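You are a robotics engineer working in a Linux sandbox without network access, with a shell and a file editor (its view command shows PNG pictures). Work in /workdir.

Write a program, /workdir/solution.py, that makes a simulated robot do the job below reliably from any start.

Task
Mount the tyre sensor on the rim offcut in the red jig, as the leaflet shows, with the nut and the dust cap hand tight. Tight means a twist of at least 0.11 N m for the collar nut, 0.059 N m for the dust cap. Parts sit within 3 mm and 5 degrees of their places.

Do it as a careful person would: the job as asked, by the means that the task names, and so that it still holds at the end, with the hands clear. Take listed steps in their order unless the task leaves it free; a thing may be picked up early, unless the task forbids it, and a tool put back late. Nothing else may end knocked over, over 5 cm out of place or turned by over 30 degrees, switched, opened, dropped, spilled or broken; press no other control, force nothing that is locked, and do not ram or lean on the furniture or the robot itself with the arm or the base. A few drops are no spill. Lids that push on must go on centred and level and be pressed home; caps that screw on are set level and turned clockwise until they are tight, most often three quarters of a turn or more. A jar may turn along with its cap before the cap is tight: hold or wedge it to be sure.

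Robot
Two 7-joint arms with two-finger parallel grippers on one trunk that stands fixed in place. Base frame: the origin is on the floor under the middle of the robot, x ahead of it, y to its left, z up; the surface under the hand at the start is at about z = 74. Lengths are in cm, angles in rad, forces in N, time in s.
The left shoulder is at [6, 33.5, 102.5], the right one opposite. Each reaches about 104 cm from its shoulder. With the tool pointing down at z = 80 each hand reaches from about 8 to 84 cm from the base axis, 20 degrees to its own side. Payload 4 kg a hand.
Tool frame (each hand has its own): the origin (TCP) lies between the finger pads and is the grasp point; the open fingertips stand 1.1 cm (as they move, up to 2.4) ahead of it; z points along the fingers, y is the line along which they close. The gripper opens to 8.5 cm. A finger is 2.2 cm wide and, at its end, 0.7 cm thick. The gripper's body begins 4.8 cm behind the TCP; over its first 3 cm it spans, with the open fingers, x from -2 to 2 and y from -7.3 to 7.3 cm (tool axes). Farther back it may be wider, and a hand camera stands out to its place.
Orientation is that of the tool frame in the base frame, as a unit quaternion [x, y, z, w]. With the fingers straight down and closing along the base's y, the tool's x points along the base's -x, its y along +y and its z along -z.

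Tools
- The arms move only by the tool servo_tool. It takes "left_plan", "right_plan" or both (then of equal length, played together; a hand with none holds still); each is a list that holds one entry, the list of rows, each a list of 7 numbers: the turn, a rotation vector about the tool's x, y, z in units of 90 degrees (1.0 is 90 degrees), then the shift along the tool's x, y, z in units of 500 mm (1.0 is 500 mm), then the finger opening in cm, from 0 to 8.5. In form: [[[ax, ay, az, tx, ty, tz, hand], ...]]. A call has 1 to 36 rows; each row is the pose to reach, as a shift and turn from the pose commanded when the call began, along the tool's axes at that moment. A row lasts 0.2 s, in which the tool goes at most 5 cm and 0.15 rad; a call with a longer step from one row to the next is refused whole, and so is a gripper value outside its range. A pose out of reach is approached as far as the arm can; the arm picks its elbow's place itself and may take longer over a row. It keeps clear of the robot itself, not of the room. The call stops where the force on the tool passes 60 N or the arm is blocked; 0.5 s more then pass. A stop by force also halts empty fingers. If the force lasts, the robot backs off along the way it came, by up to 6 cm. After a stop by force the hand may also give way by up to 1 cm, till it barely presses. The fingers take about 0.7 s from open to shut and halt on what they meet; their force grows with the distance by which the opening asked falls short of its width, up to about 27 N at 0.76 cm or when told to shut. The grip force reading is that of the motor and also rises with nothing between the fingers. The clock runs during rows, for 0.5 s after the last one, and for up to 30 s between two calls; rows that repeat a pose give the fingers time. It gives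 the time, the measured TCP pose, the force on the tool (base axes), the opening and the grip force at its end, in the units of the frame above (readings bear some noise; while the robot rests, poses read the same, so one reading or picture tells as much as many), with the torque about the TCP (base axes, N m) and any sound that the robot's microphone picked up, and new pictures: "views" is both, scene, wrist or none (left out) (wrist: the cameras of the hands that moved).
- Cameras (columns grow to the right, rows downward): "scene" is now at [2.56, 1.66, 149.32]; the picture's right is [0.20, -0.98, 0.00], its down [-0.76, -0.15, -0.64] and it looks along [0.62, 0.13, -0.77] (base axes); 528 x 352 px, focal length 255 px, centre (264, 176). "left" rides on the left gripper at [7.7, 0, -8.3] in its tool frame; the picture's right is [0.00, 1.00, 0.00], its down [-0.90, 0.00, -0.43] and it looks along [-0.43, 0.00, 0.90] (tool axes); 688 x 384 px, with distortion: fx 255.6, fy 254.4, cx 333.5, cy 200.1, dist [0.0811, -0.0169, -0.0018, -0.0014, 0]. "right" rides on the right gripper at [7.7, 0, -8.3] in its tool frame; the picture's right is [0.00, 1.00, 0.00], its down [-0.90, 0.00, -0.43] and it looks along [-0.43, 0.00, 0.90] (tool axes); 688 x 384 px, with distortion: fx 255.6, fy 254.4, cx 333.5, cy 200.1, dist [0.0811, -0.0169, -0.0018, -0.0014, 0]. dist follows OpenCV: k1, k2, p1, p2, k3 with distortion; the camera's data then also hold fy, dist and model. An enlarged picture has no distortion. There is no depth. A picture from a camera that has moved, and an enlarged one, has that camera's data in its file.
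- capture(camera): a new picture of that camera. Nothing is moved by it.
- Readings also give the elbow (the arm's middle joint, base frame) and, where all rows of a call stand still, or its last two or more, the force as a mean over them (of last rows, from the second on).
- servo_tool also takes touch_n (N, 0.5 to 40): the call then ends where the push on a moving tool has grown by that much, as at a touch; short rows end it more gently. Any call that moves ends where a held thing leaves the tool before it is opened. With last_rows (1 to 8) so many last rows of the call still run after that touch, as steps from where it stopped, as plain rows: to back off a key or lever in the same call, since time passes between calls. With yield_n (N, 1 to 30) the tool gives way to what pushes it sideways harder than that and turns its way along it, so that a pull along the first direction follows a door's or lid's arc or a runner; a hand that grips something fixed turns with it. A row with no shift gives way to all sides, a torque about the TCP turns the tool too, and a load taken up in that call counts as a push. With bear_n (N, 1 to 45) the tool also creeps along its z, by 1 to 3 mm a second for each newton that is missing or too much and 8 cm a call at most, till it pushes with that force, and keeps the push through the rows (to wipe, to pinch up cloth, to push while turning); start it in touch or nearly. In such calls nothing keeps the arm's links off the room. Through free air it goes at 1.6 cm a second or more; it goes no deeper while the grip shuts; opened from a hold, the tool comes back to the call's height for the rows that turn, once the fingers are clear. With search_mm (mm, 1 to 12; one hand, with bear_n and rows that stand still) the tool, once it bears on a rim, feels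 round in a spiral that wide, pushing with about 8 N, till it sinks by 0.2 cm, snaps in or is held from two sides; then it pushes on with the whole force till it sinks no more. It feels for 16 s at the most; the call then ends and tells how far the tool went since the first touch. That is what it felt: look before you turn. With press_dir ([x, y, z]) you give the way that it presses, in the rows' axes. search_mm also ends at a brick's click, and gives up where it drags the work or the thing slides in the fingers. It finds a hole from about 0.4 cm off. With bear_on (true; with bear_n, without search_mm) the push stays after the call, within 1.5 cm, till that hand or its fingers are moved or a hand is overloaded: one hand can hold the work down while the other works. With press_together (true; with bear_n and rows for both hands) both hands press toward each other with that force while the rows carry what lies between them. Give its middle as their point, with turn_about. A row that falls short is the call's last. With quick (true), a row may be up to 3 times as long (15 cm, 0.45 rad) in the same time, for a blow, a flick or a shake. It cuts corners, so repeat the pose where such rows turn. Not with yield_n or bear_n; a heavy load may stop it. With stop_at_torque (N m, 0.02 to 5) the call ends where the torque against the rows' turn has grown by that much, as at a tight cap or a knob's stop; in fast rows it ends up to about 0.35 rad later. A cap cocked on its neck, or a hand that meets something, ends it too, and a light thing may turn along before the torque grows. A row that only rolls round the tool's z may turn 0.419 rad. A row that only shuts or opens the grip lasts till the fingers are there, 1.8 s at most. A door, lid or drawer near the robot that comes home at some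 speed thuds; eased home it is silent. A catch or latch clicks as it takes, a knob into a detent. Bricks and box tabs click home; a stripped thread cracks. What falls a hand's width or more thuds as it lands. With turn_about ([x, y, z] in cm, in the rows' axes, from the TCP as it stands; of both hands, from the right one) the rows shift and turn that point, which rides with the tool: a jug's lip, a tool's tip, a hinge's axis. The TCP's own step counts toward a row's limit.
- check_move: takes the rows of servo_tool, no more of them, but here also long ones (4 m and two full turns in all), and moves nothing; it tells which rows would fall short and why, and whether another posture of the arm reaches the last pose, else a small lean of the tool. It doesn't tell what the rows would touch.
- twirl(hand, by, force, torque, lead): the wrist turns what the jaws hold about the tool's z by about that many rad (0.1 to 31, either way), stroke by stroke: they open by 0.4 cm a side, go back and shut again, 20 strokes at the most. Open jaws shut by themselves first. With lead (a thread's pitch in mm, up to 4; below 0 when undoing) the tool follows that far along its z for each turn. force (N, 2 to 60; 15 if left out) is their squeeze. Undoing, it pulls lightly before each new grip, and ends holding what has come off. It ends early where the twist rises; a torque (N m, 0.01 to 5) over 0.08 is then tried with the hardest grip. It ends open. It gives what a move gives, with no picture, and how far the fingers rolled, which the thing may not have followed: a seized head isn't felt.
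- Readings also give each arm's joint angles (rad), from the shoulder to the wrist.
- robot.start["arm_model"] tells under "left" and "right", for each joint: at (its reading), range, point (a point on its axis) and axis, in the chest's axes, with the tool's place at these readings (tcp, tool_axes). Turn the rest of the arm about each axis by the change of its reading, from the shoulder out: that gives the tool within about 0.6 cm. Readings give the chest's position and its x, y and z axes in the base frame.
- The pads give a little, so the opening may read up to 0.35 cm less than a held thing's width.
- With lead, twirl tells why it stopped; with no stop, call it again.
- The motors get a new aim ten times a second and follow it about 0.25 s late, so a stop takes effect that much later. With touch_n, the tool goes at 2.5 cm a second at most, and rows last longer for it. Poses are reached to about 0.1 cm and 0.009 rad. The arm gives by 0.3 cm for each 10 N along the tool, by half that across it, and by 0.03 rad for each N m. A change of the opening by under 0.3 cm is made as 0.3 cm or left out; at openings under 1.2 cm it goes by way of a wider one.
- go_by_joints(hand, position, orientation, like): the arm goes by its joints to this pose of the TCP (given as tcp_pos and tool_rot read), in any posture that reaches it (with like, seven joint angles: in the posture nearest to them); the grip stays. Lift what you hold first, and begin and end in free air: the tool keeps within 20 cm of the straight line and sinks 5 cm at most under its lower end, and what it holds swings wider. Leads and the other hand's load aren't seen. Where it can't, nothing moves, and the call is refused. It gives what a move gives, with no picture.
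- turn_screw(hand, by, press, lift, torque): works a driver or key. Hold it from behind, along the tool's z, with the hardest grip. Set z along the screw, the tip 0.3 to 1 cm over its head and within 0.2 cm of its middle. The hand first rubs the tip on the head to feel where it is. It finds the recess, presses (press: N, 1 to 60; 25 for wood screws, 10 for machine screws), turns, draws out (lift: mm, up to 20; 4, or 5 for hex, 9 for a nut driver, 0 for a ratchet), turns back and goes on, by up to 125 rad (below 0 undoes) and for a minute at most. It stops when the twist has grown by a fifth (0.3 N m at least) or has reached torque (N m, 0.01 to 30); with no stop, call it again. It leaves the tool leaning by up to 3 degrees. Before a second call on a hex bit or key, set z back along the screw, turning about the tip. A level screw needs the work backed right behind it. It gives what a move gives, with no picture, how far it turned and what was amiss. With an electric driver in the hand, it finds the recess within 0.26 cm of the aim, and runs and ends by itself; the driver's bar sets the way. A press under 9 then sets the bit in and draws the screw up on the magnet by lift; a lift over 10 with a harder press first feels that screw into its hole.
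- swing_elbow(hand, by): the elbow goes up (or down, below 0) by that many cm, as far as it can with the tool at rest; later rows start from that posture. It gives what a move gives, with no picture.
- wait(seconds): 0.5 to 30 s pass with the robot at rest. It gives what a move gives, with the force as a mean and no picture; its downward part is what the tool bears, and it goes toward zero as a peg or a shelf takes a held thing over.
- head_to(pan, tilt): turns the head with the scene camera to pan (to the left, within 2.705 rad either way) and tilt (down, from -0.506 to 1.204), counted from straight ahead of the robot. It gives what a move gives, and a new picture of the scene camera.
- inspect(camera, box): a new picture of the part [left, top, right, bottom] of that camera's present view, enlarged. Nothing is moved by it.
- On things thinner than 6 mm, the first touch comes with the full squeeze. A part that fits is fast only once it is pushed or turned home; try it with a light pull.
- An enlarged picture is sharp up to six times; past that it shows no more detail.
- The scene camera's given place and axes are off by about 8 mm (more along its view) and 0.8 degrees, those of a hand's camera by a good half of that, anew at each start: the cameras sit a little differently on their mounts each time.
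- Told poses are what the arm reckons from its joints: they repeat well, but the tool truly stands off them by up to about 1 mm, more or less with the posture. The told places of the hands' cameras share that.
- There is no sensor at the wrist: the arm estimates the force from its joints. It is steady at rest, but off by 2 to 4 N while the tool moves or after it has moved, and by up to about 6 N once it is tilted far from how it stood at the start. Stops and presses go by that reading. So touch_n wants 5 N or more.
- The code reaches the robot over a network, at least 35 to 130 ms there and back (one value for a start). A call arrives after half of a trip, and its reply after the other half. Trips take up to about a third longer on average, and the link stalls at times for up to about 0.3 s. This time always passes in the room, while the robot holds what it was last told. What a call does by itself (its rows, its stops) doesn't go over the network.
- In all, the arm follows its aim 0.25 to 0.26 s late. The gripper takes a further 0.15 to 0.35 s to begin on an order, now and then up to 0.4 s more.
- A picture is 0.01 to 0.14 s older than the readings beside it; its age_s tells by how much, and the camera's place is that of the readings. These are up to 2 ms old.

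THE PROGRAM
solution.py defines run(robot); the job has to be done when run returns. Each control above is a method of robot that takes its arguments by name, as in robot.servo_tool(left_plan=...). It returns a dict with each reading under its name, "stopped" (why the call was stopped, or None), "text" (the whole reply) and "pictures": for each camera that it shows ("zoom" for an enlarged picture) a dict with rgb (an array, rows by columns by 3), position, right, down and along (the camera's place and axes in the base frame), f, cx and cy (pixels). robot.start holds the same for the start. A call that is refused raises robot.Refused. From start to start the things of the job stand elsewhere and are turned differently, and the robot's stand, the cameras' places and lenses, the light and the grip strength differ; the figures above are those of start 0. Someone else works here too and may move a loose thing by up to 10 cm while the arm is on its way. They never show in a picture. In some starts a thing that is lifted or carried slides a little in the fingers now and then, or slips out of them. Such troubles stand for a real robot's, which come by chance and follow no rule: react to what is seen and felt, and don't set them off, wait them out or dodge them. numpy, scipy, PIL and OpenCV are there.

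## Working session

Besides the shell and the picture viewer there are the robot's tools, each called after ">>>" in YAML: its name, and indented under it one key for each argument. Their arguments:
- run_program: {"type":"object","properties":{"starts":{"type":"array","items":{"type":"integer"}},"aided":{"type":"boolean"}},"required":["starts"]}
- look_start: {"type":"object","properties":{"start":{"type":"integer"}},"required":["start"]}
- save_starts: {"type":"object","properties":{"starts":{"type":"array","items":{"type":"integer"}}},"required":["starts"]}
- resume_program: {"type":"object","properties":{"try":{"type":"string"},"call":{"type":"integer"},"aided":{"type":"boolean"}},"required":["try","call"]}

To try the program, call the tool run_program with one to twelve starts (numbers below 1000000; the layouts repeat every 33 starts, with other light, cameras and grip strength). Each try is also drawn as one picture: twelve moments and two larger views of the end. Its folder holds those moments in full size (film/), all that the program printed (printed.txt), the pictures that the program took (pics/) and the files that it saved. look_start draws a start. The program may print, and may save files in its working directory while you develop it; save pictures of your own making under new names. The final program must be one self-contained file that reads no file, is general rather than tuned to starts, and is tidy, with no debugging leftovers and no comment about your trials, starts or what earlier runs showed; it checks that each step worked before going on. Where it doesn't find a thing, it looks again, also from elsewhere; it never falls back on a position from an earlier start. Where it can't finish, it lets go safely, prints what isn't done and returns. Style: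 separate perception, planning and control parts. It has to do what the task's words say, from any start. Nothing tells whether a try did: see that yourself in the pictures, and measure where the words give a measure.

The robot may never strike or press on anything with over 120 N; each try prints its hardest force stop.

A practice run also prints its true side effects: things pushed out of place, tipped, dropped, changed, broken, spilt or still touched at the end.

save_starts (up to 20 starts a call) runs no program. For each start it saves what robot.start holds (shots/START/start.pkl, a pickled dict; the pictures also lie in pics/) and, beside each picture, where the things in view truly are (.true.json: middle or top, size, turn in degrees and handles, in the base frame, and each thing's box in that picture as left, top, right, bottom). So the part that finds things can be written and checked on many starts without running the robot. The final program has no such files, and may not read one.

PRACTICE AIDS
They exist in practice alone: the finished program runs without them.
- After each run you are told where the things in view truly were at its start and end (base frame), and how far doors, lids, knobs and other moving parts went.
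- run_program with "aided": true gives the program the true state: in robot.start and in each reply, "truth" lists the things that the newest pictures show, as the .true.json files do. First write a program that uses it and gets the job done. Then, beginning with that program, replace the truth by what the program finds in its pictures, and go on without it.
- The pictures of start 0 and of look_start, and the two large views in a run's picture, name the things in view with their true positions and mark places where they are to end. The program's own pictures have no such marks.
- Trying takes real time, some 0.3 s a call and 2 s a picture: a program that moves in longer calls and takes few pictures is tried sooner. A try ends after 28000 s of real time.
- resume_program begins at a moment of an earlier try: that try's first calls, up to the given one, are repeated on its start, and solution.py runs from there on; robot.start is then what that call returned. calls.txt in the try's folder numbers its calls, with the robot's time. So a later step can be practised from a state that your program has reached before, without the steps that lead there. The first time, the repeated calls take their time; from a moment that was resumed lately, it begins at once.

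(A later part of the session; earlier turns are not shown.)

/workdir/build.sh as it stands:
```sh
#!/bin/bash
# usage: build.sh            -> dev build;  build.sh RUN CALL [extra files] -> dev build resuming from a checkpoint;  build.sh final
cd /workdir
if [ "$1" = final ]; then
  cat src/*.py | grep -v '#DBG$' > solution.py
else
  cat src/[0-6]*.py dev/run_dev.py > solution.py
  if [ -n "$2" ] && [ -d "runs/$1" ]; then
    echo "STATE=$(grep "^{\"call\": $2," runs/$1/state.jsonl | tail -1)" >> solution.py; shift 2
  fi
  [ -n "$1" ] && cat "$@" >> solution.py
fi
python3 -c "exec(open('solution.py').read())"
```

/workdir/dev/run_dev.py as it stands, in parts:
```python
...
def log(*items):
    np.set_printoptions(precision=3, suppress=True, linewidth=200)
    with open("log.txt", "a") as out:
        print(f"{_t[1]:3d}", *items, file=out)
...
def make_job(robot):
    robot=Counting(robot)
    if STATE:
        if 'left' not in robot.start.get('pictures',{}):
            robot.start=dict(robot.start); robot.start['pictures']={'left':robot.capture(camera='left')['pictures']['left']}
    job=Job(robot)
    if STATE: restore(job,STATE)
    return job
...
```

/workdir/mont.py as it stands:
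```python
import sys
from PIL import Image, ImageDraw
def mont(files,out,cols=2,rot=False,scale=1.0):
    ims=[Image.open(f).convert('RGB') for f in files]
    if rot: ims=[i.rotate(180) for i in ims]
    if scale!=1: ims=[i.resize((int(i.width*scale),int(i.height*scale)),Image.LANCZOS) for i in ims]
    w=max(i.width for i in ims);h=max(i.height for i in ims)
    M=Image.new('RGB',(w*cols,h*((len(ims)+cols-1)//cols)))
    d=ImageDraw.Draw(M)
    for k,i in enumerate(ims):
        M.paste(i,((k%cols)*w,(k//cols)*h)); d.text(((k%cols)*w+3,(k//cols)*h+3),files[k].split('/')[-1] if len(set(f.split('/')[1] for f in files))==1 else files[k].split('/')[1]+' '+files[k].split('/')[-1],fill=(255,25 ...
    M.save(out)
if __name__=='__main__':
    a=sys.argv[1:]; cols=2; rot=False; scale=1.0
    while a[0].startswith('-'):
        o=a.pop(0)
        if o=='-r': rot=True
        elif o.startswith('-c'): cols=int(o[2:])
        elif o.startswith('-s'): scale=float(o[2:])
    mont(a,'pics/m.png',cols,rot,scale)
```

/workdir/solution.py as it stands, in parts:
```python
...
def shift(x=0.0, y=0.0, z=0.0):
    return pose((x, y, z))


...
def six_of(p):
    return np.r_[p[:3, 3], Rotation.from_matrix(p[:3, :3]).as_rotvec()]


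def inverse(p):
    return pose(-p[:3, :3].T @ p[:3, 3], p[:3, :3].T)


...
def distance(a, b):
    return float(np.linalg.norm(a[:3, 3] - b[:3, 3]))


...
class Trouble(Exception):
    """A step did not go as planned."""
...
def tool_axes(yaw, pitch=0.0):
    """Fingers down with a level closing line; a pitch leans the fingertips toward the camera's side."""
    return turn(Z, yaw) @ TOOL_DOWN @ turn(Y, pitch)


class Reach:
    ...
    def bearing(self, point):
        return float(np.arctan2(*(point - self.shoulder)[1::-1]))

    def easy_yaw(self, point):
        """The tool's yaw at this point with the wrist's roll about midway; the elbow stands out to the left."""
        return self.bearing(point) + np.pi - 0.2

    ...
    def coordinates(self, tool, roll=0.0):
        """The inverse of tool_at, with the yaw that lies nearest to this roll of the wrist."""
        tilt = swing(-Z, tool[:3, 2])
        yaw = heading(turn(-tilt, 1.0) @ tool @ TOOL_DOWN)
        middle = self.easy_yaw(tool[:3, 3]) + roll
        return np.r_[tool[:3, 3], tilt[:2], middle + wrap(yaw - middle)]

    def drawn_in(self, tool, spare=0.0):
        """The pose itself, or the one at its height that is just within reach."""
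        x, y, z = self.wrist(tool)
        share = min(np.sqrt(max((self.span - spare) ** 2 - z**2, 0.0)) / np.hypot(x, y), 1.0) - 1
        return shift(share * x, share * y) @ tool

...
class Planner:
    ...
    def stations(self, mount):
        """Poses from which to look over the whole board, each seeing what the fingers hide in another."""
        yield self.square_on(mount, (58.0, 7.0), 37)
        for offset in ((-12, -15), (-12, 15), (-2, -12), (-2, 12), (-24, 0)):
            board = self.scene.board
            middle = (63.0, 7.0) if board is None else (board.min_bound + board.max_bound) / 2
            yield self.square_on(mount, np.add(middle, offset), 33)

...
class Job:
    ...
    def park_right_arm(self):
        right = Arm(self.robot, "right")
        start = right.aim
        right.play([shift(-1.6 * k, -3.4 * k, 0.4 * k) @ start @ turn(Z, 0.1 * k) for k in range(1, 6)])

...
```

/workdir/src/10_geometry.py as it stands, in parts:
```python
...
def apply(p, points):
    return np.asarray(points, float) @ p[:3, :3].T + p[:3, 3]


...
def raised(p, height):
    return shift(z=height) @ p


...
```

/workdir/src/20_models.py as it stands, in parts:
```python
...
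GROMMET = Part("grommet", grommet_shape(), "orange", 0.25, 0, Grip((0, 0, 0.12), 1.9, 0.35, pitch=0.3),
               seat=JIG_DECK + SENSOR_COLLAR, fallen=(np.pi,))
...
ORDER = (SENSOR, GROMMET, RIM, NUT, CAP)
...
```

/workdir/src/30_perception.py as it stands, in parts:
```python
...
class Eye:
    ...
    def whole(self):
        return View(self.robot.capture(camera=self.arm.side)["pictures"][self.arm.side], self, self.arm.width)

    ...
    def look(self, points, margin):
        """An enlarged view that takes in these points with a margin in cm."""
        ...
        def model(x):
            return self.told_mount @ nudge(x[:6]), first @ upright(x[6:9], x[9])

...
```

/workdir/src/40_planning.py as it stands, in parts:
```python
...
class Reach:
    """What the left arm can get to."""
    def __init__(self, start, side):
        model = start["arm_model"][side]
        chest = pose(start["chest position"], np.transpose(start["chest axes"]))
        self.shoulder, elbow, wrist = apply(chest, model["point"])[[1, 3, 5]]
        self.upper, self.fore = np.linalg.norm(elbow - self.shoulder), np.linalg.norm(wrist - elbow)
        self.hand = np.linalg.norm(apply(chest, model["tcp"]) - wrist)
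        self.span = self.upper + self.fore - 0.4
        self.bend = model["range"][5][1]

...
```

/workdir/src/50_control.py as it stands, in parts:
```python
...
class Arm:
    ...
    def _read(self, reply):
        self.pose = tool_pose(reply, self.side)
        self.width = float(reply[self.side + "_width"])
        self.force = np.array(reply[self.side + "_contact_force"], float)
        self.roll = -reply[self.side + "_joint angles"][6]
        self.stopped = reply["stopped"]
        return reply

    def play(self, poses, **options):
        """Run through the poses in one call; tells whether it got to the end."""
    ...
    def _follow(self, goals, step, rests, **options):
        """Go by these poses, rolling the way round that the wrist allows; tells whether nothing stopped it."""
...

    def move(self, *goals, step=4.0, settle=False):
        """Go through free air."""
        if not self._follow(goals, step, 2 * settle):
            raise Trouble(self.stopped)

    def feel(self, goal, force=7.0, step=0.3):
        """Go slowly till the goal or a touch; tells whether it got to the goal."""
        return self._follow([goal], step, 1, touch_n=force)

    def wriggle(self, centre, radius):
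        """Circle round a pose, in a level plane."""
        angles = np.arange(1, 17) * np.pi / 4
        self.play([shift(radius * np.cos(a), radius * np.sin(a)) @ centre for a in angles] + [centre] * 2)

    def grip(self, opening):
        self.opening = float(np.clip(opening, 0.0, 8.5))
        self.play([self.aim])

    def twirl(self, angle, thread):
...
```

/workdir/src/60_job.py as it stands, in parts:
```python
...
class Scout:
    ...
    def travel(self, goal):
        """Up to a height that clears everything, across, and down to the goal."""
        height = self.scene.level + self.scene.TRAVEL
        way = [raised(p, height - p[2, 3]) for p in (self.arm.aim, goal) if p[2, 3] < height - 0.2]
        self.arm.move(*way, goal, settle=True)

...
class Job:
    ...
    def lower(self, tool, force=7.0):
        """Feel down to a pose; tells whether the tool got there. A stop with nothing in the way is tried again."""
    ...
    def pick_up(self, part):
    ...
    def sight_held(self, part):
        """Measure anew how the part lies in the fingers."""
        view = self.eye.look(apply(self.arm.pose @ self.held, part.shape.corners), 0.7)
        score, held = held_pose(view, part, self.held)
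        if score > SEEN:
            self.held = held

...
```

View /workdir/pics/m.png

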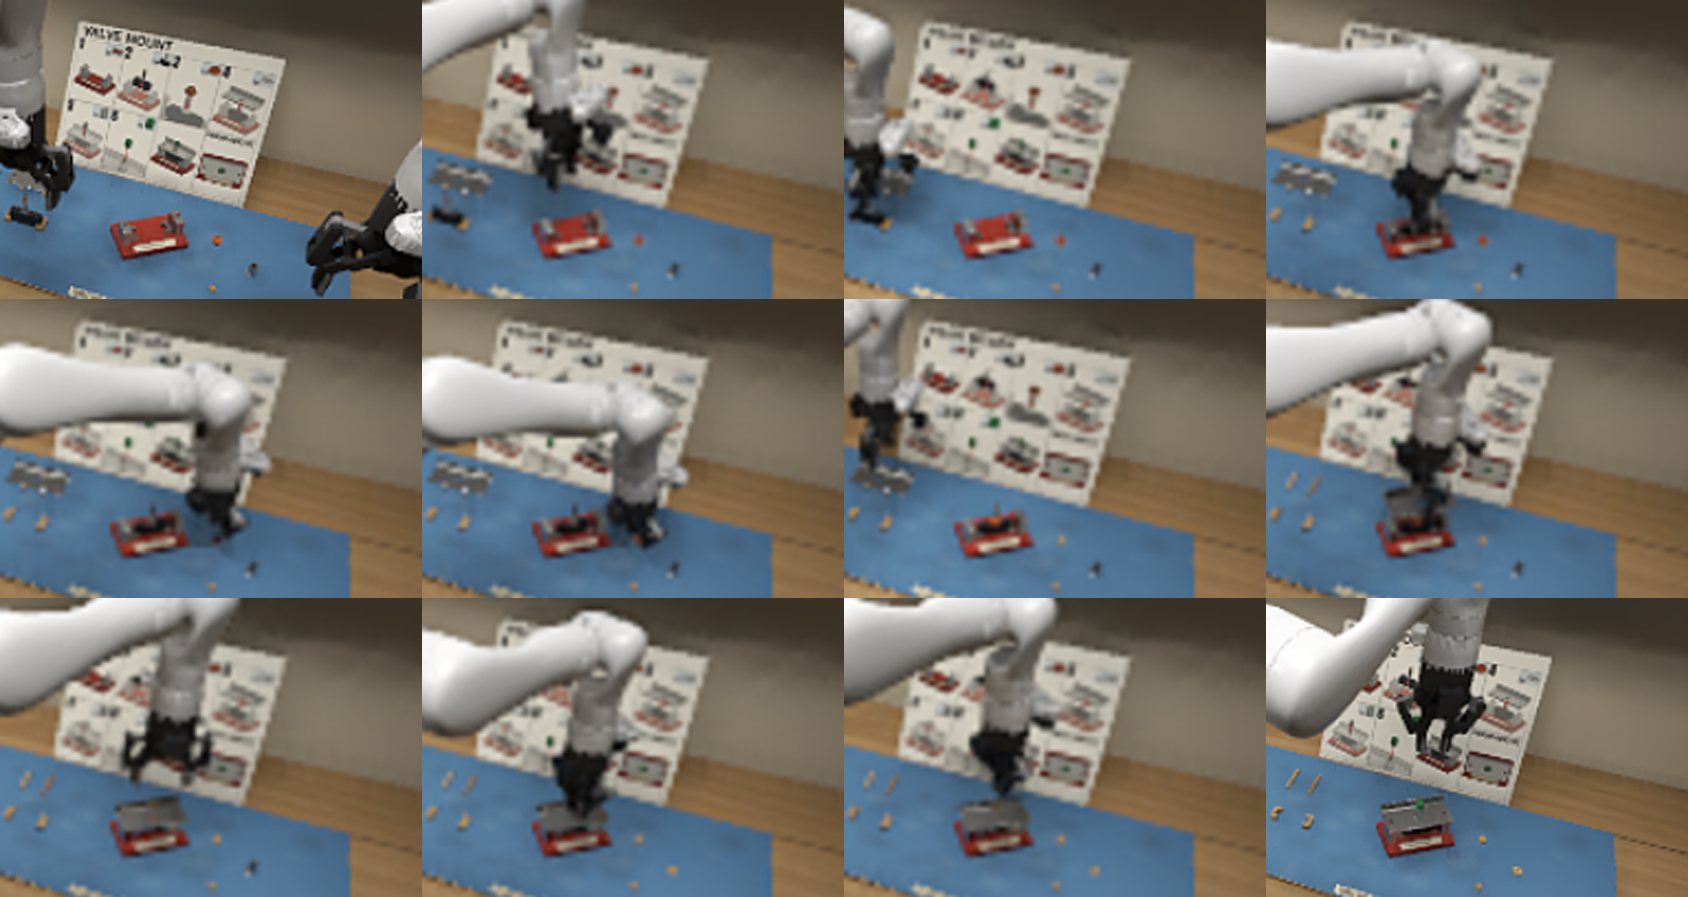

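```bash
cd /workdir; python3 -c "
import cv2,glob,numpy as np,json
a=cv2.imread('runs/033_start5/film/00_0s.png',0).astype(np.float32);b=cv2.imread('runs/033_start5/film/11_619s.png',0).astype(np.float32)
h,w=a.shape
sl=(slice(int(h*.33),int(h*.5)),slice(int(w*.615),int(w*.67)))
print(cv2.phaseCorrelate(a[sl],b[sl]))
for f in glob.glob('shots/5/pics/*scene.true.json'):
    d=json.load(open(f))
    for t in (d if isinstance(d,list) else d.get('things',d)):
        print(t)
"
```

```text
((0.05911018388755096, 0.0378675560226398), 0.9702032646279276)
{'name': 'valve jig', 'centre': [69.2, 10.4, 78.3], 'size': [13.0, 8.0, 6.4], 'yaw': -56.0, 'tilt': 0, 'foot_top_z': [75.1, 81.5], 'box': [280, 182, 311, 203]}
{'name': 'upright tyre sensor', 'centre': [65.0, 34.0, 78.7], 'size': [6.7, 1.5, 7.2], 'yaw': -90.0, 'tilt': 0, 'foot_top_z': [75.1, 82.3], 'box': [239, 177, 253, 189]}
{'name': 'sealing grommet', 'centre': [73.0, -2.0, 76.3], 'size': [1.9, 1.8, 0.8], 'yaw': -90.0, 'tilt': 0, 'foot_top_z': [75.9, 76.6]}
{'name': 'wheel rim offcut', 'centre': [75.9, 36.0, 76.9], 'size': [12.4, 5.6, 2.1], 'yaw': -90.0, 'tilt': 0, 'foot_top_z': [75.9, 78.0], 'box': [238, 165, 261, 177]}
{'name': 'collar nut', 'centre': [68.0, -9.0, 76.4], 'size': [1.9, 1.8, 1.9], 'yaw': -90.0, 'tilt': 0, 'foot_top_z': [75.5, 77.4]}
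{'name': 'dust cap', 'centre': [52.7, -0.6, 75.9], 'size': [1.3, 1.3, 1.6], 'yaw': -17.0, 'tilt': 0, 'foot_top_z': [75.1, 76.6]}
{'name': 'blue parts board', 'centre': [68.0, 14.0, 75.1], 'size': [80.0, 33.0, 2.3], 'yaw': -90.0, 'tilt': 0, 'foot_top_z': [74.0, 76.3], 'box': [196, 155, 377, 255]}
```

```bash
cd /workdir; for r in runs/033_start{0,2,3,4,5,7,8,10,11,12,13} runs/032_start1; do echo "== $r"; awk '/CHECK sensor/{p=1} /CHECK rim|TROUBLE the rim/{if(p)print; p=0} p' $r/log.txt | grep -E "check |gripped|above its seat|wriggled|placing|CHECK rim|TROUBLE" | cut -c1-130; done
```

```text
== runs/033_start0
 57   gripped 1.72 [-0.01  -0.07  -0.007  0.002 -0.001 -0.002] [-0.7 -0.3  0.6]
 58 placing grommet 1.88 [72.172 15.404 82.246 -0.298 -0.028  1.66 ]
 68   part above its seat by -0.01
 76   check grommet 0.74 [-0.054 -0.051  4.977  0.02   0.01  -2.356]
 76   check sensor 0.74 [-0.012 -0.05   1.772 -0.003 -0.002  0.002]
 85   gripped 5.56 [ 0.027 -0.017 -0.022  0.006  0.003  0.003] [-1.1  1.  -0.6]
 86 placing rim 0.1 [71.773 14.738 82.149 -0.002 -0.006  1.655]
 91 TROUBLE stopped in row 5 (left hand): the held thing left the tool; the commanded pose is now the measured one 4.52 [71.87 14.
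== runs/033_start2
 59   gripped 1.88 [-0.025  0.016  0.014  0.001 -0.005 -0.   ] [-0.6  0.6  0.7]
 60 placing grommet 1.98 [63.805 14.303 82.147  0.244 -0.166  4.112]
 74   part above its seat by 0.02
 83   check grommet 0.74 [-0.003  0.049  5.036 -0.012 -0.013 -2.356]
 83   check sensor 0.74 [-0.045  0.013  1.79   0.     0.003 -0.   ]
 92   gripped 5.57 [-0.026 -0.    -0.021 -0.     0.003  0.001] [-0.1 -1.2  2.1]
 93 placing rim 0.28 [64.543 14.587 82.075 -0.002  0.002  0.969]
102   part above its seat by 0.12
110   check rim 0.9 [-0.013 -0.011  5.371 -0.027  0.001  0.016]
110   check sensor 0.63 [-0.031  0.009  1.801 -0.     0.001 -0.   ]
110 CHECK rim True
== runs/033_start3
 58   gripped 1.85 [-0.037 -0.019 -0.026  0.001  0.     0.005] [-1.3 -1.1  1.2]
 59 placing grommet 1.86 [64.818  5.035 82.296 -0.297  0.045  1.413]
 69   part above its seat by -0.04
 77   check grommet 0.75 [-0.063 -0.027  5.017 -0.003  0.009  1.047]
 77   check sensor 0.74 [-0.07  -0.025  1.773  0.001 -0.002  3.14 ]
 86   gripped 5.56 [-0.028 -0.018  0.088  0.001  0.001 -0.001] [-2.3 -1.1  0.5]
 87 placing rim 0.11 [65.132  4.3   82.08  -0.002 -0.001  1.418]
 96   part above its seat by 0.53
 97   wriggled [ 0.081 -0.023  0.522] [-1.6 -0.1  5.5]
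103   part above its seat by 0.56
104   wriggled [ 0.054 -0.02   0.555] [-0.6  0.   6. ]
110   part above its seat by 1.2
111   wriggled [ 0.072 -0.1    1.226] [-0.2 -1.1  4.1]
117   part above its seat by 0.55
118   wriggled [ 0.    -0.034  0.538] [-0.7 -0.6  3.8]
124   part above its seat by 3.75
125   wriggled [-0.04   0.04   3.358] [ 0.  -1.7 -1. ]
127   part above its seat by 1.22
128   wriggled [ 0.03  -0.12   1.228] [-0.7 -1.8  4.8]
134   part above its seat by 1.21
135   wriggled [ 0.056 -0.05   1.211] [-1.  -1.7  3.9]
136 TROUBLE the rim won't go into its place 5.56 [65.    4.56 86.37]
== runs/033_start4
 57   gripped 1.87 [ 0.012  0.015  0.027  0.003  0.001 -0.001] [-1.5  4.1 -2. ]
 58 placing grommet 1.9 [67.262 15.523 82.184 -0.297  0.045  1.413]
 68   part above its seat by 0.08
 76   check grommet 0.76 [ 0.074  0.061  5.097 -0.014  0.006  0.785]
 76   check sensor 0.78 [ 0.071  0.03   1.864  0.006  0.    -3.14 ]
 85   gripped 5.59 [ 0.02   0.072 -0.017 -0.     0.003 -0.   ] [-0.5  1.  -0.3]
 86 placing rim 0.15 [67.531 14.873 82.108 -0.003  0.     1.412]
 95   part above its seat by 0.19
103   check rim 0.92 [ 0.072  0.03   5.348 -0.017  0.     0.   ]
103   check sensor 0.61 [ 0.037 -0.003  1.846 -0.002 -0.004 -3.14 ]
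103 CHECK rim True
== runs/033_start5
 58   gripped 1.36 [-0.032 -0.018 -0.019 -0.002  0.002  0.006] [1.9 0.8 1.2]
 58 TROUBLE the fingers did not close on the grommet 1.36 [72.54 -1.52 78.07]
 68   gripped 1.81 [ 0.044 -0.     0.016  0.001 -0.003 -0.   ] [ 0.7 -0.5 -1.1]
 69 placing grommet 1.76 [68.875 10.863 82.257 -0.245 -0.169  2.17 ]
 79   part above its seat by -0.04
 87   check grommet 0.76 [-0.062  0.051  4.958 -0.009  0.003  0.785]
 87   check sensor 0.73 [-0.022  0.021  1.693  0.008  0.003 -3.14 ]
 96   gripped 5.56 [-0.037  0.03  -0.051  0.001 -0.001 -0.001] [ 0.3  0.1 -0.7]
 97 placing rim 0.02 [69.522 10.619 82.195  0.002 -0.     2.171]
106   part above its seat by 0.52
107   wriggled [0.042 0.04  0.508] [-0.7  0.4  4.7]
113   part above its seat by 0.52
114   wriggled [0.024 0.018 0.507] [ 0.6 -0.1  4.6]
120   part above its seat by 1.18
121   wriggled [-0.117  0.115  0.646] [-0.7  2.3 -2.3]
124   part above its seat by 0.07
132   check rim 0.87 [ 0.069  0.025  5.379 -0.015 -0.001 -0.001]
132   check sensor 0.56 [ 0.065  0.011  1.704  0.008 -0.006 -3.14 ]
132 CHECK rim True
== runs/033_start7
 57   gripped 1.32 [ 0.037  0.084  0.004 -0.002 -0.001 -0.   ] [-1.2 -0.7  1.5]
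 57 TROUBLE the fingers did not close on the grommet 1.32 [67.61 -6.55 78.11]
 67   gripped 1.8 [ 0.071 -0.05   0.039  0.006  0.002 -0.002] [ 0.1 -0.9  0.5]
 68 placing grommet 1.83 [69.528 13.459 82.263 -0.284 -0.101  1.897]
 77   part above its seat by -0.09
 85   check grommet 0.74 [-0.077 -0.049  4.992  0.006  0.015 -2.356]
 85   check sensor 0.73 [-0.019 -0.024  1.73   0.006 -0.001 -0.001]
 94   gripped 5.55 [ 0.002 -0.024 -0.008  0.001 -0.001  0.003] [-0.8  0.9  2. ]
 95 placing rim 0.05 [69.289 12.867 82.172  0.002 -0.001  1.891]
105   part above its seat by 1.16
106   wriggled [-0.034 -0.006  0.728] [-0.2  0.7 -0.6]
108   part above its seat by 0.07
116   check rim 0.94 [-0.034 -0.067  5.349 -0.022 -0.001  0.002]
116   check sensor 0.61 [-0.042 -0.053  1.745 -0.     0.004 -0.001]
116 CHECK rim True
== runs/033_start8
 59   gripped 1.37 [ 0.006  0.073 -0.028  0.002 -0.001 -0.002] [-0.3 -0.8  1.6]
 59 TROUBLE the fingers did not close on the grommet 1.37 [67.57 -6.55 78.05]
 69   gripped 1.85 [-0.008 -0.039  0.023  0.001 -0.005 -0.001] [1.3 0.3 1.5]
 70 placing grommet 1.94 [67.069  9.433 82.2    0.216 -0.201  3.961]
 81   part above its seat by -0.11
 90   check grommet 0.74 [-0.092  0.055  5.063 -0.007  0.014 -2.356]
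 90   check sensor 0.72 [-0.084  0.061  1.785  0.     0.008 -0.002]
 99   gripped 5.57 [ 0.038  0.033 -0.032  0.003  0.003  0.001] [ 0.8 -0.3  1.1]
100 placing rim 0.31 [67.73   9.56  82.142 -0.004 -0.     0.818]
109   part above its seat by 0.55
110   wriggled [0.031 0.025 0.539] [ 0.4 -0.3  6.6]
116   part above its seat by 0.09
124   check rim 0.88 [-0.03   0.061  5.388 -0.028 -0.001  0.001]
124   check sensor 0.6 [-0.025  0.044  1.789  0.001  0.001 -0.002]
124 CHECK rim True
== runs/033_start10
 56   gripped 1.89 [ 0.013  0.023  0.019  0.002 -0.006  0.   ] [ 1.2 -0.9 -1.6]
 57 placing grommet 1.76 [69.341  5.138 82.082 -0.135 -0.262  2.656]
 66   part above its seat by -0.03
 74   check grommet 0.74 [ 0.047 -0.066  5.034 -0.001  0.013 -2.356]
 74   check sensor 0.69 [ 0.049 -0.047  1.805 -0.003 -0.005  0.001]
 83   gripped 5.59 [ 0.034 -0.038  0.012  0.001  0.004  0.003] [ 0.1 -0.8  0.3]
 84 placing rim 0.0 [69.73   4.438 81.97  -0.001 -0.004  2.654]
 94   part above its seat by 0.56
 95   wriggled [ 0.027 -0.028  0.55 ] [-1.6 -1.1  4.6]
103   part above its seat by 0.12
111   check rim 0.88 [-0.036 -0.052  5.377 -0.021  0.002  0.001]
111   check sensor 0.61 [ 0.003 -0.057  1.811 -0.004  0.     0.001]
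111 CHECK rim True
== runs/033_start11
 59   gripped 1.73 [-0.033 -0.037 -0.017 -0.    -0.002 -0.002] [ 0.4 -0.7  0.5]
 60 placing grommet 2.0 [66.075 10.512 82.261  0.249 -0.163  4.136]
 71   part above its seat by -0.05
 80   check grommet 0.77 [ 0.052 -0.056  5.007  0.011 -0.007  0.785]
 80   check sensor 0.75 [ 0.01  -0.04   1.828 -0.008 -0.003 -3.138]
 89   gripped 5.57 [ 0.009 -0.014 -0.071 -0.001 -0.001  0.003] [ 2.7 -1.  -1.5]
 90 placing rim 0.24 [66.026 11.314 82.212 -0.002 -0.     4.131]
100   part above its seat by 0.08
109   check rim 0.9 [ 0.047 -0.044  5.327 -0.024 -0.004 -0.004]
109   check sensor 0.61 [ 0.082 -0.024  1.822  0.004 -0.003 -3.138]
109 CHECK rim True
== runs/033_start12
 64   gripped 1.89 [ 0.02  -0.017  0.02  -0.002  0.002 -0.004] [ 1.1 -0.5  0.6]
 65 placing grommet 1.93 [68.927  0.898 82.124 -0.393  0.153  1.207]
 75   part above its seat by 0.03
 83   check grommet 0.76 [ 0.041 -0.019  5.04  -0.013  0.011  0.785]
 83   check sensor 0.77 [ 0.02  -0.032  1.828  0.005 -0.001  3.141]
 92   gripped 5.57 [-0.008  0.012 -0.024  0.001  0.     0.002] [-0.1  0.3  0.3]
 93 placing rim 0.38 [69.11   0.157 82.123 -0.094  0.035  1.201]
102   part above its seat by 0.09
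110   check rim 0.88 [ 0.039 -0.07   5.342 -0.019 -0.002  0.002]
110   check sensor 0.59 [ 0.057 -0.053  1.834 -0.005  0.004  3.141]
110 CHECK rim True
== runs/033_start13
 64   gripped 1.88 [ 0.016  0.022 -0.036 -0.001 -0.004 -0.001] [0.7 0.4 1.3]
 65 placing grommet 1.78 [70.304  5.129 82.209 -0.251 -0.156  2.132]
 75   part above its seat by 0.02
 83   check grommet 0.7 [ 0.055 -0.091  5.018  0.011  0.017 -2.356]
 83   check sensor 0.73 [ 0.047 -0.051  1.732  0.     0.    -0.001]
 92   gripped 5.59 [ 0.011 -0.002 -0.021 -0.    -0.003  0.002] [ 1.5 -0.6 -1.3]
 93 placing rim 0.16 [70.275  4.31  82.076  0.002  0.002  2.13 ]
103   part above its seat by 0.11
111   check rim 0.94 [ 0.052 -0.068  5.373 -0.013 -0.001 -0.001]
111   check sensor 0.59 [ 0.043 -0.084  1.741 -0.002  0.    -0.001]
111 CHECK rim True
== runs/032_start1
  gripped 1.35 [ 0.013 -0.041  0.006 -0.001  0.003  0.   ] [-0.5  0.9  1.9]
TROUBLE the fingers did not close on the grommet 1.35 [ 67.51 -11.56  78.05]
  gripped 1.84 [ 0.02  -0.017 -0.03   0.002 -0.001  0.001] [-0.9  2.4  2.1]
placing grommet 1.77 [65.498  7.404 82.25  -0.092 -0.284  2.821]
  part above its seat by 0.01
  check grommet 0.75 [ 0.    -0.078  5.053  0.007 -0.001  0.785]
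  check sensor 0.73 [ 0.052 -0.051  1.805  0.004 -0.002 -3.142]
  gripped 5.59 [ 0.01   0.009  0.018  0.001 -0.004 -0.004] [-0.7  3.6  1.9]
placing rim 0.01 [66.282  7.638 82.082  0.003  0.004  2.826]
  part above its seat by 0.59
  part above its seat by 1.24
  part above its seat by 0.11
  check rim 0.87 [ 0.072 -0.057  5.349 -0.029  0.001 -0.001]
  check sensor 0.61 [ 0.037 -0.049  1.799  0.    -0.003 -3.142]
CHECK rim True
```

```bash
cd /workdir; cat > dev/x1.py <<'EOF'
def run(robot):
    job=make_job(robot); arm=job.arm
    def hold(tool,grip,name):
        job.lower(tool)
        job.eye.look(apply(arm.pose,(0,0,2)),1.5)
        arm.grip(0.0); log('w',arm.width)
        job.eye.look(apply(arm.pose,(0,0,2)),1.5)
        for k in range(3):
            r=arm._read(job.robot.wait(seconds=0.5)); log('w',arm.width,r['left_finger_force'])
        job.eye.look(apply(arm.pose,(0,0,2)),1.5)
    job.take_hold=hold
    job.pick_up(GROMMET); log('lifted',arm.width)
    job.eye.look(apply(arm.pose,(0,0,2)),1.5)
    job.sight_held(GROMMET)
EOF
./build.sh 033_start5 50 dev/x1.py; sed -n 48,60p runs/033_start5/calls.txt
```

```text
48 90.0 s servo_tool
49 90.2 s inspect
50 90.3 s inspect
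51 94.3 s servo_tool
52 94.5 s inspect
53 96.5 s servo_tool
54 96.6 s inspect
55 100.9 s servo_tool
56 101.0 s inspect
57 103.9 s servo_tool
58 105.3 s servo_tool
59 106.5 s servo_tool
60 107.8 s servo_tool
```

>>> resume_program:
  try: "033_start5"
  call: 50

```text
start 5: the program ran to its end; ended at 110 s after 18 calls; force stops 0; side effects: rim grommet is still touched; picture: runs/034_start5/film.png
truly, at the start (base frame, cm): valve jig middle [69.2, 10.4, 78.3], turned -56.0 degrees; upright tyre sensor middle [65.0, 34.0, 78.7], turned -90.0 degrees; sealing grommet middle [73.0, -2.0, 76.3], turned -90.0 degrees; wheel rim offcut middle [75.9, 36.0, 76.9], turned -90.0 degrees; collar nut middle [68.0, -9.0, 76.4], turned -90.0 degrees; dust cap middle [52.7, -0.6, 75.9], turned -17.0 degrees; blue parts board middle [68.0, 14.0, 75.1], turned -90.0 degrees
truly, at the end (base frame, cm): valve jig middle [69.2, 10.4, 78.3], turned -55.0 degrees; upright tyre sensor middle [69.2, 10.4, 80.5], turned -55.0 degrees; sealing grommet middle [73.0, -2.0, 78.7], turned -88.0 degrees; wheel rim offcut middle [75.9, 36.0, 76.9], turned -90.0 degrees; collar nut middle [68.0, -9.0, 76.4], turned -90.0 degrees; dust cap middle [52.7, -0.6, 75.9], turned -17.0 degrees; blue parts board middle [68.0, 14.0, 75.1], turned -90.0 degrees; valve mount leaflet middle [95.1, 15.3, 87.3], turned -91.0 degrees
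```

```bash
cd /workdir; cat runs/034_start5/log.txt; ls runs/034_start5/pics; rm -f pics/m.png; python3 mont.py -c2 -s0.9 $(ls runs/034_start5/pics/*zoom.png | tail -5 | head -4)
```

```text
 50 CHECKPOINT
 54   stereo grommet 0.0 0.85 420 181 [73.004 -2.012  0.749  0.003 -0.005  0.001]
 54   stereo grommet 3.14 0.87 270 122 [72.991 -1.997  1.018  3.106  0.     0.014]
 56   pre-grasp 0.88 [-0.011  0.006  0.001  0.     0.    -0.   ] [72.557 -1.571 78.009 -0.212 -0.212  2.357]
 57   lowered 0.0 [ 2.   0.7 -1. ]
 59 w 1.81
 61 w 1.83 44.9
 62 w 1.83 44.9
 63 w 1.83 44.6
 65 lifted 1.83
 67     held 0.72 0.72 [ 0.015 -0.008  0.01 ] [-0.001 -0.     0.002]
 67     held 0.72 0.72 [ 0.012 -0.007  0.015] [-0.014 -0.01   0.013]
062_zoom.json
062_zoom.png
063_left.json
063_left.png
066_zoom.json
066_zoom.png
068_zoom.json
068_zoom.png
071_zoom.json
071_zoom.png
073_zoom.json
073_zoom.png
075_zoom.json
075_zoom.png
080_zoom.json
080_zoom.png
082_zoom.json
082_zoom.png
083_zoom.json
083_zoom.png
```

View /workdir/pics/m.png

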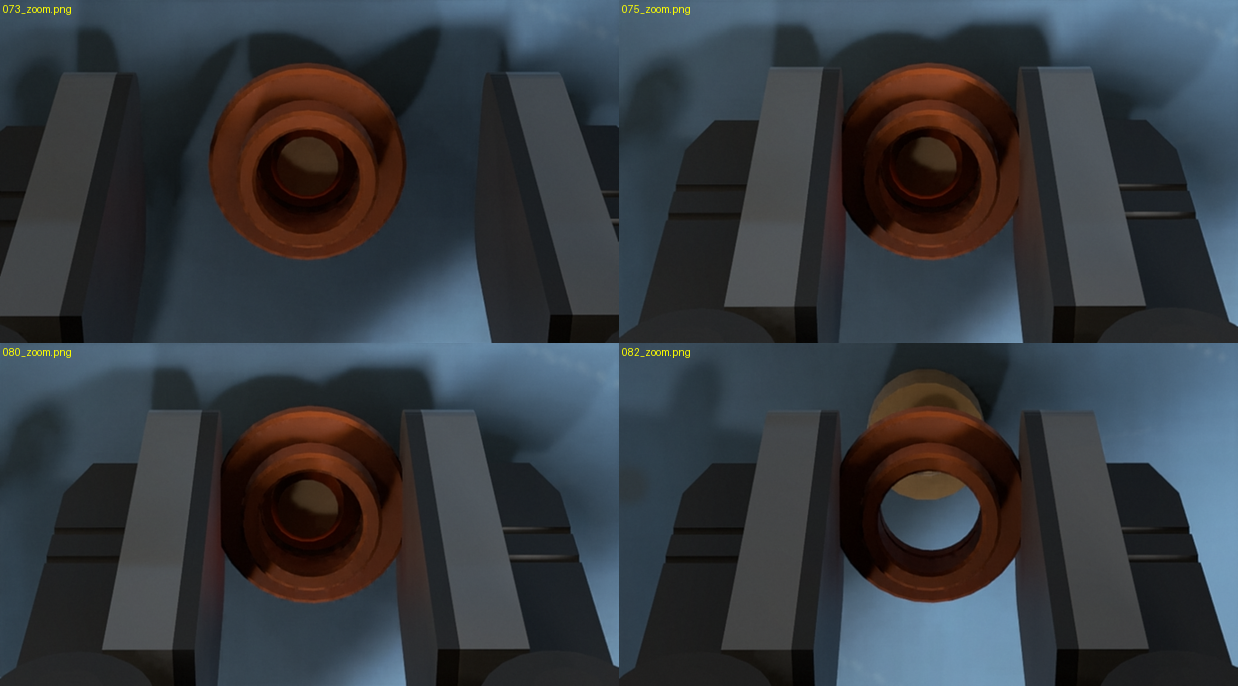

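```bash
cd /workdir; python3 - <<'EOF'
import re
p='src/50_control.py'; s=open(p).read()
s=s.replace('''        self.roll = -reply[self.side + "_joint angles"][6]
''','''        self.joints = np.array(reply[self.side + "_joint angles"], float)
        self.roll = -self.joints[6]
''')
s=s.replace('''    def move(self, *goals, step=4.0, settle=False):
        """Go through free air."""
        if not self._follow(goals, step, 2 * settle):
            raise Trouble(self.stopped)
''','''    def move(self, *goals, step=4.0, settle=False):
        """Go through free air, to the last pose or as near to it as the arm is long."""
        if not self._follow(goals, step, 2 * settle):
            raise Trouble(self.stopped)
        if distance(self.pose, self.reach.drawn_in(goals[-1])) > 2.0:
            raise Trouble("the arm fell short")

    def unfold(self, goal):
        """Go to a pose high over the work by the joints, into the posture with the elbow up that Reach reckons with."""
        roll = self.reach.coordinates(goal)[5] - self.reach.easy_yaw(goal[:3, 3])
        like = [-self.reach.bearing(goal[:3, 3]) - 0.2, 0.4, -0.2, 1.4, 0.1, 1.4, -roll]
        self._read(self.robot.go_by_joints(hand=self.side, position=goal[:3, 3].tolist(), like=like,
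                                           orientation=Rotation.from_matrix(goal[:3, :3]).as_quat().tolist()))
        self.aim = self.pose
''')
s=s.replace('''        self.play([self.aim])
''','''        self.play([self.aim] * 5)
''')
open(p,'w').write(s)
EOF
cat > dev/x1.py <<'EOF'
def run(robot):
    job=make_job(robot); arm=job.arm
    job.park_right_arm()
    log(arm.joints)
    st=next(job.planner.stations(job.eye.mount)); log(st)
    try:
        arm.unfold(st)
    except robot.Refused as e: log('refused',e)
    log(arm.joints,six_of(inverse(st)@arm.pose))
    for xy in ((68,-7),(60,40),(45,0),(72,15),(60,-15)):
        for yaw in (-1.5,1.5):
            p=np.r_[xy,90.]
            arm.move(shift(*p)@tool_axes(arm.reach.easy_yaw(p)+yaw,0.0)); log(xy,yaw,arm.joints)
EOF
./build.sh "" 2>/dev/null; cat src/[0-6]*.py dev/run_dev.py dev/x1.py > solution.py
```

```text
(no output)
```

>>> run_program:
  starts: [9,15]

```text
start 9: the program ran to its end; ended at 68 s after 21 calls; force stops 0; side effects: none; picture: runs/035_start9/film.png
truly, at the start (base frame, cm): valve jig middle [61.5, 12.6, 78.3], turned -119.0 degrees; upright tyre sensor middle [60.0, 29.0, 78.7], turned -90.0 degrees; sealing grommet middle [68.0, -7.0, 76.3], turned -90.0 degrees; wheel rim offcut middle [70.9, 31.0, 76.9], turned -90.0 degrees; collar nut middle [63.0, -14.0, 76.4], turned -90.0 degrees; dust cap middle [54.0, 2.4, 75.9], turned -168.0 degrees; blue parts board middle [63.0, 9.0, 75.1], turned -90.0 degrees
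truly, at the end (base frame, cm): valve jig middle [61.5, 12.6, 78.3], turned -119.0 degrees; upright tyre sensor middle [60.0, 29.0, 78.7], turned -90.0 degrees; sealing grommet middle [68.0, -7.0, 76.3], turned -90.0 degrees; wheel rim offcut middle [70.9, 31.0, 76.9], turned -90.0 degrees; collar nut middle [63.0, -14.0, 76.4], turned -90.0 degrees; dust cap middle [54.0, 2.4, 75.9], turned -168.0 degrees; blue parts board middle [63.0, 9.0, 75.1], turned -90.0 degrees; valve mount leaflet middle [89.8, 9.0, 87.3], turned -90.0 degrees

start 15: the program ran to its end; ended at 67 s after 21 calls; force stops 0; side effects: none; picture: runs/035_start15/film.png
truly, at the start (base frame, cm): valve jig middle [60.4, 13.4, 78.3], turned -77.0 degrees; upright tyre sensor middle [60.0, 29.0, 78.7], turned -90.0 degrees; sealing grommet middle [68.0, -7.0, 76.3], turned -90.0 degrees; wheel rim offcut middle [70.9, 31.0, 76.9], turned -90.0 degrees; collar nut middle [63.0, -14.0, 76.4], turned -90.0 degrees; dust cap middle [50.1, 20.4, 75.9], turned -127.0 degrees; blue parts board middle [63.0, 9.0, 75.1], turned -90.0 degrees
truly, at the end (base frame, cm): valve jig middle [60.4, 13.4, 78.3], turned -77.0 degrees; upright tyre sensor middle [60.0, 29.0, 78.7], turned -90.0 degrees; sealing grommet middle [68.0, -7.0, 76.3], turned -90.0 degrees; wheel rim offcut middle [70.9, 31.0, 76.9], turned -90.0 degrees; collar nut middle [63.0, -14.0, 76.4], turned -90.0 degrees; dust cap middle [50.1, 20.4, 75.9], turned -127.0 degrees; blue parts board middle [63.0, 9.0, 75.1], turned -90.0 degrees; valve mount leaflet middle [89.8, 9.0, 87.3], turned -90.0 degrees
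```

```bash
cd /workdir; cat runs/035_start9/log.txt runs/035_start15/log.txt | grep -v '^ \['
```

```text
  1 [ 2.414 -0.81   1.431  1.566  0.806  1.676  2.206]
  1 [[  0.903  -0.      0.431  54.632]
  2 [ 0.347  0.4   -0.408  1.607  0.576  0.888 -1.   ] [-0.055  0.005  0.017  0.001  0.001  0.006]
  4 (68, -7) -1.5 [ 0.565  1.319 -0.764  0.026  0.756  1.798  1.684]
  6 (68, -7) 1.5 [ 0.569  1.306 -0.202  0.037  0.202  1.799 -1.309]
  7 (60, 40) -1.5 [-0.524  0.805 -0.752  1.351  0.555  1.197  1.288]
  9 (60, 40) 1.5 [-0.133  0.679 -0.002  1.361  0.002  1.1   -1.312]
 11 (45, 0) -1.5 [ 0.182  0.826 -0.976  1.475  0.702  1.22   1.15 ]
 13 (45, 0) 1.5 [ 0.565  0.621 -0.218  1.494  0.145  1.038 -1.419]
 15 (72, 15) -1.5 [ 0.124  1.145 -0.695  0.522  0.623  1.585  1.515]
 17 (72, 15) 1.5 [ 0.188  1.096 -0.337  0.534  0.3    1.536 -1.398]
 19 (60, -15) -1.5 [ 0.712  1.307 -0.672  0.061  0.661  1.784  1.679]
 20       slack 18 [-0.107 -0.055  0.17   0.002  0.002 -0.001] [-0.6 -0.2  0.5] 
 21 (60, -15) 1.5 [ 0.724  1.3   -0.063  0.04   0.065  1.799 -1.304]
  1 [-0.59   0.55  -1.267  1.447  0.518  1.52   2.485]
  1 [[  0.902  -0.      0.432  54.65 ]
  2 [ 0.346  0.401 -0.414  1.604  0.585  0.895 -1.009] [ 0.03   0.007 -0.015  0.005  0.002  0.003]
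  4 (68, -7) -1.5 [ 0.485  1.237 -0.794  0.291  0.745  1.693  1.583]
  6 (68, -7) 1.5 [ 0.497  1.208 -0.564  0.316  0.52   1.66  -1.389]
  7 (60, 40) -1.5 [-0.668  0.995 -1.194  1.339  0.908  1.389  1.086]
  9 (60, 40) 1.5 [-0.414  0.747 -0.527  1.347  0.384  1.15  -1.578]
 11 (45, 0) -1.5 [ 0.084  1.021 -1.335  1.471  0.993  1.422  0.963]
 13 (45, 0) 1.5 [ 0.305  0.717 -0.686  1.482  0.478  1.114 -1.677]
 15 (72, 15) -1.5 [ 0.075  1.206 -1.052  0.52   0.951  1.651  1.447]
 17 (72, 15) 1.5 [ 0.106  1.148 -0.763  0.538  0.684  1.583 -1.496]
 19 (60, -15) -1.5 [ 0.627  1.265 -1.037  0.288  0.983  1.723  1.555]
 21 (60, -15) 1.5 [ 0.634  1.25  -0.894  0.284  0.84   1.707 -1.428]
```

```bash
cd /workdir; cat dev/load.py | head -30; python3 - <<'EOF'
import pickle,numpy as np,os
exec(open('dev/load.py').read())
np.set_printoptions(precision=2,suppress=True,linewidth=200)
for n in sorted(map(int,os.listdir('shots'))):
    s=pickle.load(open(f'shots/{n}/start.pkl','rb'))
    r=Reach(s,'left'); print(n,r.shoulder,round(r.upper,2),round(r.fore,2),round(r.hand,2),round(r.span,2))
EOF
```

```text
import glob,json,os,sys,time,pickle
import numpy as np, cv2
np.set_printoptions(precision=3,suppress=True,linewidth=200)
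for f in sorted(glob.glob('/workdir/src/[0-5]*.py')): exec(open(f).read())
def picture(f):
    p=json.load(open(f[:-4]+'.json')); p['rgb']=cv2.imread(f)[...,::-1].copy(); return p
def truth(s):
    T={}
    for f in glob.glob(f'/workdir/shots/{s%33}/pics/*.true.json'):
        for t in json.load(open(f))['things']: T[t['name']]=t
    return T
def tile(ims,cols,out='/workdir/pics/m.png'):
    h=max(i.shape[0] for i in ims); w=max(i.shape[1] for i in ims)
    M=np.zeros((h*((len(ims)+cols-1)//cols),w*cols,3),np.uint8)
    for k,i in enumerate(ims): M[k//cols*h:k//cols*h+i.shape[0],k%cols*w:k%cols*w+i.shape[1]]=i
    cv2.imwrite(out,M)
NAMES={JIG:'valve jig',SENSOR:'upright tyre sensor',GROMMET:'sealing grommet',RIM:'wheel rim offcut',NUT:'collar nut',CAP:'dust cap'}
class FakeRobot:
    def __init__(s,n): s.start=pickle.load(open(f'/workdir/shots/{n%33}/start.pkl','rb'))
def fake_eye(n):
    r=FakeRobot(n); return Eye(r,Arm(r,'left'))
def draw(sights,scale=1.0,crop=None,gamma=0.7):
    view=sights[0].view
    im=np.clip(255*(view.rgb[...,::-1]/255.)**gamma,0,255).astype(np.uint8)
    im=cv2.resize(im,None,fx=scale,fy=scale,interpolation=cv2.INTER_CUBIC); P=[]
    for t in sights:
        c,px,n=t.visible(); P.append(px)
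        for p in px: cv2.circle(im,tuple(int(round(16*((a+.5)*scale-.5))) for a in p),12,(0,255,255),-1,cv2.LINE_AA,4)
    if crop and len(P[0]):
        c=((P[0].min(0)+P[0].max(0))/2*scale).astype(int); im=cv2.getRectSubPix(im,crop,(float(c[0]),float(c[1])))
0 [  6.05  33.55 102.48] 42.07 31.45 30.95 73.12
1 [  5.94  33.53 102.48] 42.08 31.45 30.95 73.13
2 [  5.8   33.5  102.48] 42.08 31.44 30.95 73.12
3 [  5.74  33.47 102.48] 42.08 31.45 30.95 73.12
4 [  5.92  33.52 102.45] 42.08 31.44 30.95 73.12
5 [  5.82  33.51 102.48] 42.07 31.44 30.95 73.12
6 [  5.98  33.54 102.47] 42.08 31.44 30.95 73.12
7 [  5.92  33.53 102.48] 42.08 31.44 30.95 73.12
8 [  6.04  33.53 102.49] 42.08 31.44 30.95 73.12
9 [  6.33  32.6  102.48] 42.09 31.44 30.95 73.12
10 [  5.96  33.54 102.48] 42.07 31.44 30.95 73.12
11 [  5.98  33.53 102.51] 42.08 31.44 30.95 73.12
12 [  6.08  33.54 102.47] 42.08 31.44 30.95 73.12
13 [  5.97  33.52 102.49] 42.08 31.45 30.95 73.13
14 [  5.94  33.55 102.49] 42.08 31.44 30.95 73.11
15 [  5.7   33.46 102.49] 42.08 31.44 30.95 73.12
16 [  5.95  33.55 102.47] 42.08 31.45 30.95 73.12
17 [  5.94  33.52 102.48] 42.08 31.44 30.95 73.12
18 [  5.98  33.54 102.49] 42.08 31.45 30.95 73.13
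19 [  6.16  33.5  102.47] 42.08 31.44 30.95 73.12
20 [  5.87  33.53 102.47] 42.07 31.45 30.95 73.12
21 [  6.09  33.52 102.48] 42.08 31.45 30.95 73.13
```

```bash
cd /workdir; python3 - <<'EOF'
p='src/40_planning.py'; s=open(p).read()
s=s.replace('''        self.shoulder, elbow, wrist = apply(chest, model["point"])[[1, 3, 5]]
        self.upper, self.fore = np.linalg.norm(elbow - self.shoulder), np.linalg.norm(wrist - elbow)
''','''        base, shoulder, elbow, wrist = apply(chest, model["point"])[[0, 1, 3, 5]]
        self.shoulder = np.array([base[0], base[1] + np.linalg.norm((shoulder - base)[:2]), shoulder[2]])
        self.upper, self.fore = np.linalg.norm(elbow - shoulder), np.linalg.norm(wrist - elbow)
''')
open(p,'w').write(s)
EOF
cat > dev/x1.py <<'EOF'
H=float(open('/workdir/dev/h.txt').read()) if False else HEIGHT
def run(robot):
    job=make_job(robot); arm=job.arm; sc=job.scene
    for part,spot in zip(ORDER,((58,44),(60,-2),(60,26),(58,-10),(58,4))):
        job.pick_up(part)
        t=arm.aim; p=(t@job.held)[:3,3]
        job.scout.travel(raised(t,8))
        goal=shift(spot[0]-p[0],spot[1]-p[1],sc.level+H-p[2])@t
        job.scout.travel(shift(y=-8)@goal)
        arm.opening=part.grip.opening
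        try: arm.move(shift(y=6)@goal,step=2.5)
        except Trouble as e: log(e)
        job.held=None
        job.robot.wait(seconds=2)
    job.scout.travel(next(job.planner.stations(job.eye.mount)))
    v=job.eye.whole()
    r=job.robot.capture(camera='left')
    for t in r.get('truth',[]): log(t)
EOF
echo "HEIGHT=13.0" > dev/x0.py; ./build.sh 033_start5 21 dev/x0.py dev/x1.py
```

```text
(no output)
```

>>> resume_program:
  try: "033_start5"
  call: 21
  aided: true

```text
start 5: the program crashed; ended at 75 s after 20 calls; force stops 0; side effects: none; picture: runs/036_start5/film.png
truly, at the start (base frame, cm): valve jig middle [69.2, 10.4, 78.3], turned -56.0 degrees; upright tyre sensor middle [65.0, 34.0, 78.7], turned -90.0 degrees; sealing grommet middle [73.0, -2.0, 76.3], turned -90.0 degrees; wheel rim offcut middle [75.9, 36.0, 76.9], turned -90.0 degrees; collar nut middle [68.0, -9.0, 76.4], turned -90.0 degrees; dust cap middle [52.7, -0.6, 75.9], turned -17.0 degrees; blue parts board middle [68.0, 14.0, 75.1], turned -90.0 degrees
truly, at the end (base frame, cm): valve jig middle [69.2, 10.4, 78.3], turned -56.0 degrees; upright tyre sensor middle [58.1, 38.9, 78.7], turned -89.0 degrees; sealing grommet middle [73.0, -2.0, 76.3], turned -90.0 degrees; wheel rim offcut middle [75.9, 36.0, 76.9], turned -90.0 degrees; collar nut middle [68.0, -9.0, 76.4], turned -90.0 degrees; dust cap middle [52.7, -0.6, 75.9], turned -17.0 degrees; blue parts board middle [68.0, 14.0, 75.1], turned -90.0 degrees; valve mount leaflet middle [95.1, 15.3, 87.3], turned -91.0 degrees
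Traceback (most recent call last):
  File "solution.py", line 1548, in run
    job.pick_up(part)
    ~~~~~~~~~~~^^^^^^
  File "solution.py", line 1530, in _pick_up
    dump(self); return _pick(self,part)
                       ~~~~~^^^^^^^^^^^
  File "solution.py", line 1366, in pick_up
    grasp = self.planner.taking(part, place)
  File "solution.py", line 1007, in taking
    cost, grasp = min(((cost + self.placing(part, inverse(grasp))[0], grasp) for cost, grasp in options[:12]),
                  ~~~^^^^^^^^^^^^^^^^^^^^^^^^^^^^^^^^^^^^^^^^^^^^^^^^^^^^^^^^^^^^^^^^^^^^^^^^^^^^^^^^^^^^^^^^^
  File "solution.py", line 1007, in <genexpr>
    cost, grasp = min(((cost + self.placing(part, inverse(grasp))[0], grasp) for cost, grasp in options[:12]),
                               ~~~~~~~~~~~~^^^^^^^^^^^^^^^^^^^^^^
  File "solution.py", line 985, in placing
    seat, options = self.scene.seat(part), []
                    ~~~~~~~~~~~~~~~^^^^^^
  File "solution.py", line 912, in seat
    x, y, _ = apply(self.seated[SENSOR], (0, 0, STEM_TIP))
                    ~~~~~~~~~~~^^^^^^^^
KeyError: Part(name='sensor', shape=<<run_path>.Shape object at 0x7faa5d09ce10>, colour='black', cover=0.22, turns=2, grip=Grip(point=(0, 0, 2.0), width=1.38, depth=0.7, spin=0.0, pitch=0.0, play=1.4), seat=1.8, entry=3.19, fallen=(1.5707963267948966,))
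```

```bash
cd /workdir; sed -i 's/^        job.held=None/        job.held=None; sc.seated[SENSOR]=shift(z=1.8)/' dev/x1.py; ./build.sh 033_start5 21 dev/x0.py dev/x1.py
```

```text
(no output)
```

>>> resume_program:
  try: "033_start5"
  call: 21
  aided: true

```text
start 5: the program ran to its end; ended at 177 s after 72 calls; force stops 0; side effects: none; picture: runs/037_start5/film.png
truly, at the start (base frame, cm): valve jig middle [69.2, 10.4, 78.3], turned -56.0 degrees; upright tyre sensor middle [65.0, 34.0, 78.7], turned -90.0 degrees; sealing grommet middle [73.0, -2.0, 76.3], turned -90.0 degrees; wheel rim offcut middle [75.9, 36.0, 76.9], turned -90.0 degrees; collar nut middle [68.0, -9.0, 76.4], turned -90.0 degrees; dust cap middle [52.7, -0.6, 75.9], turned -17.0 degrees; blue parts board middle [68.0, 14.0, 75.1], turned -90.0 degrees
truly, at the end (base frame, cm): valve jig middle [69.2, 10.4, 78.3], turned -56.0 degrees; upright tyre sensor middle [58.1, 39.9, 78.7], turned -90.0 degrees; sealing grommet middle [59.9, -6.8, 75.5], turned -89.0 degrees; wheel rim offcut middle [60.3, 22.3, 76.1], turned -90.0 degrees; collar nut middle [58.1, -15.9, 76.0], turned -90.0 degrees; dust cap middle [58.3, -1.5, 75.9], turned -18.0 degrees; blue parts board middle [68.0, 14.0, 75.1], turned -90.0 degrees; valve mount leaflet middle [95.1, 15.3, 87.3], turned -91.0 degrees
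```

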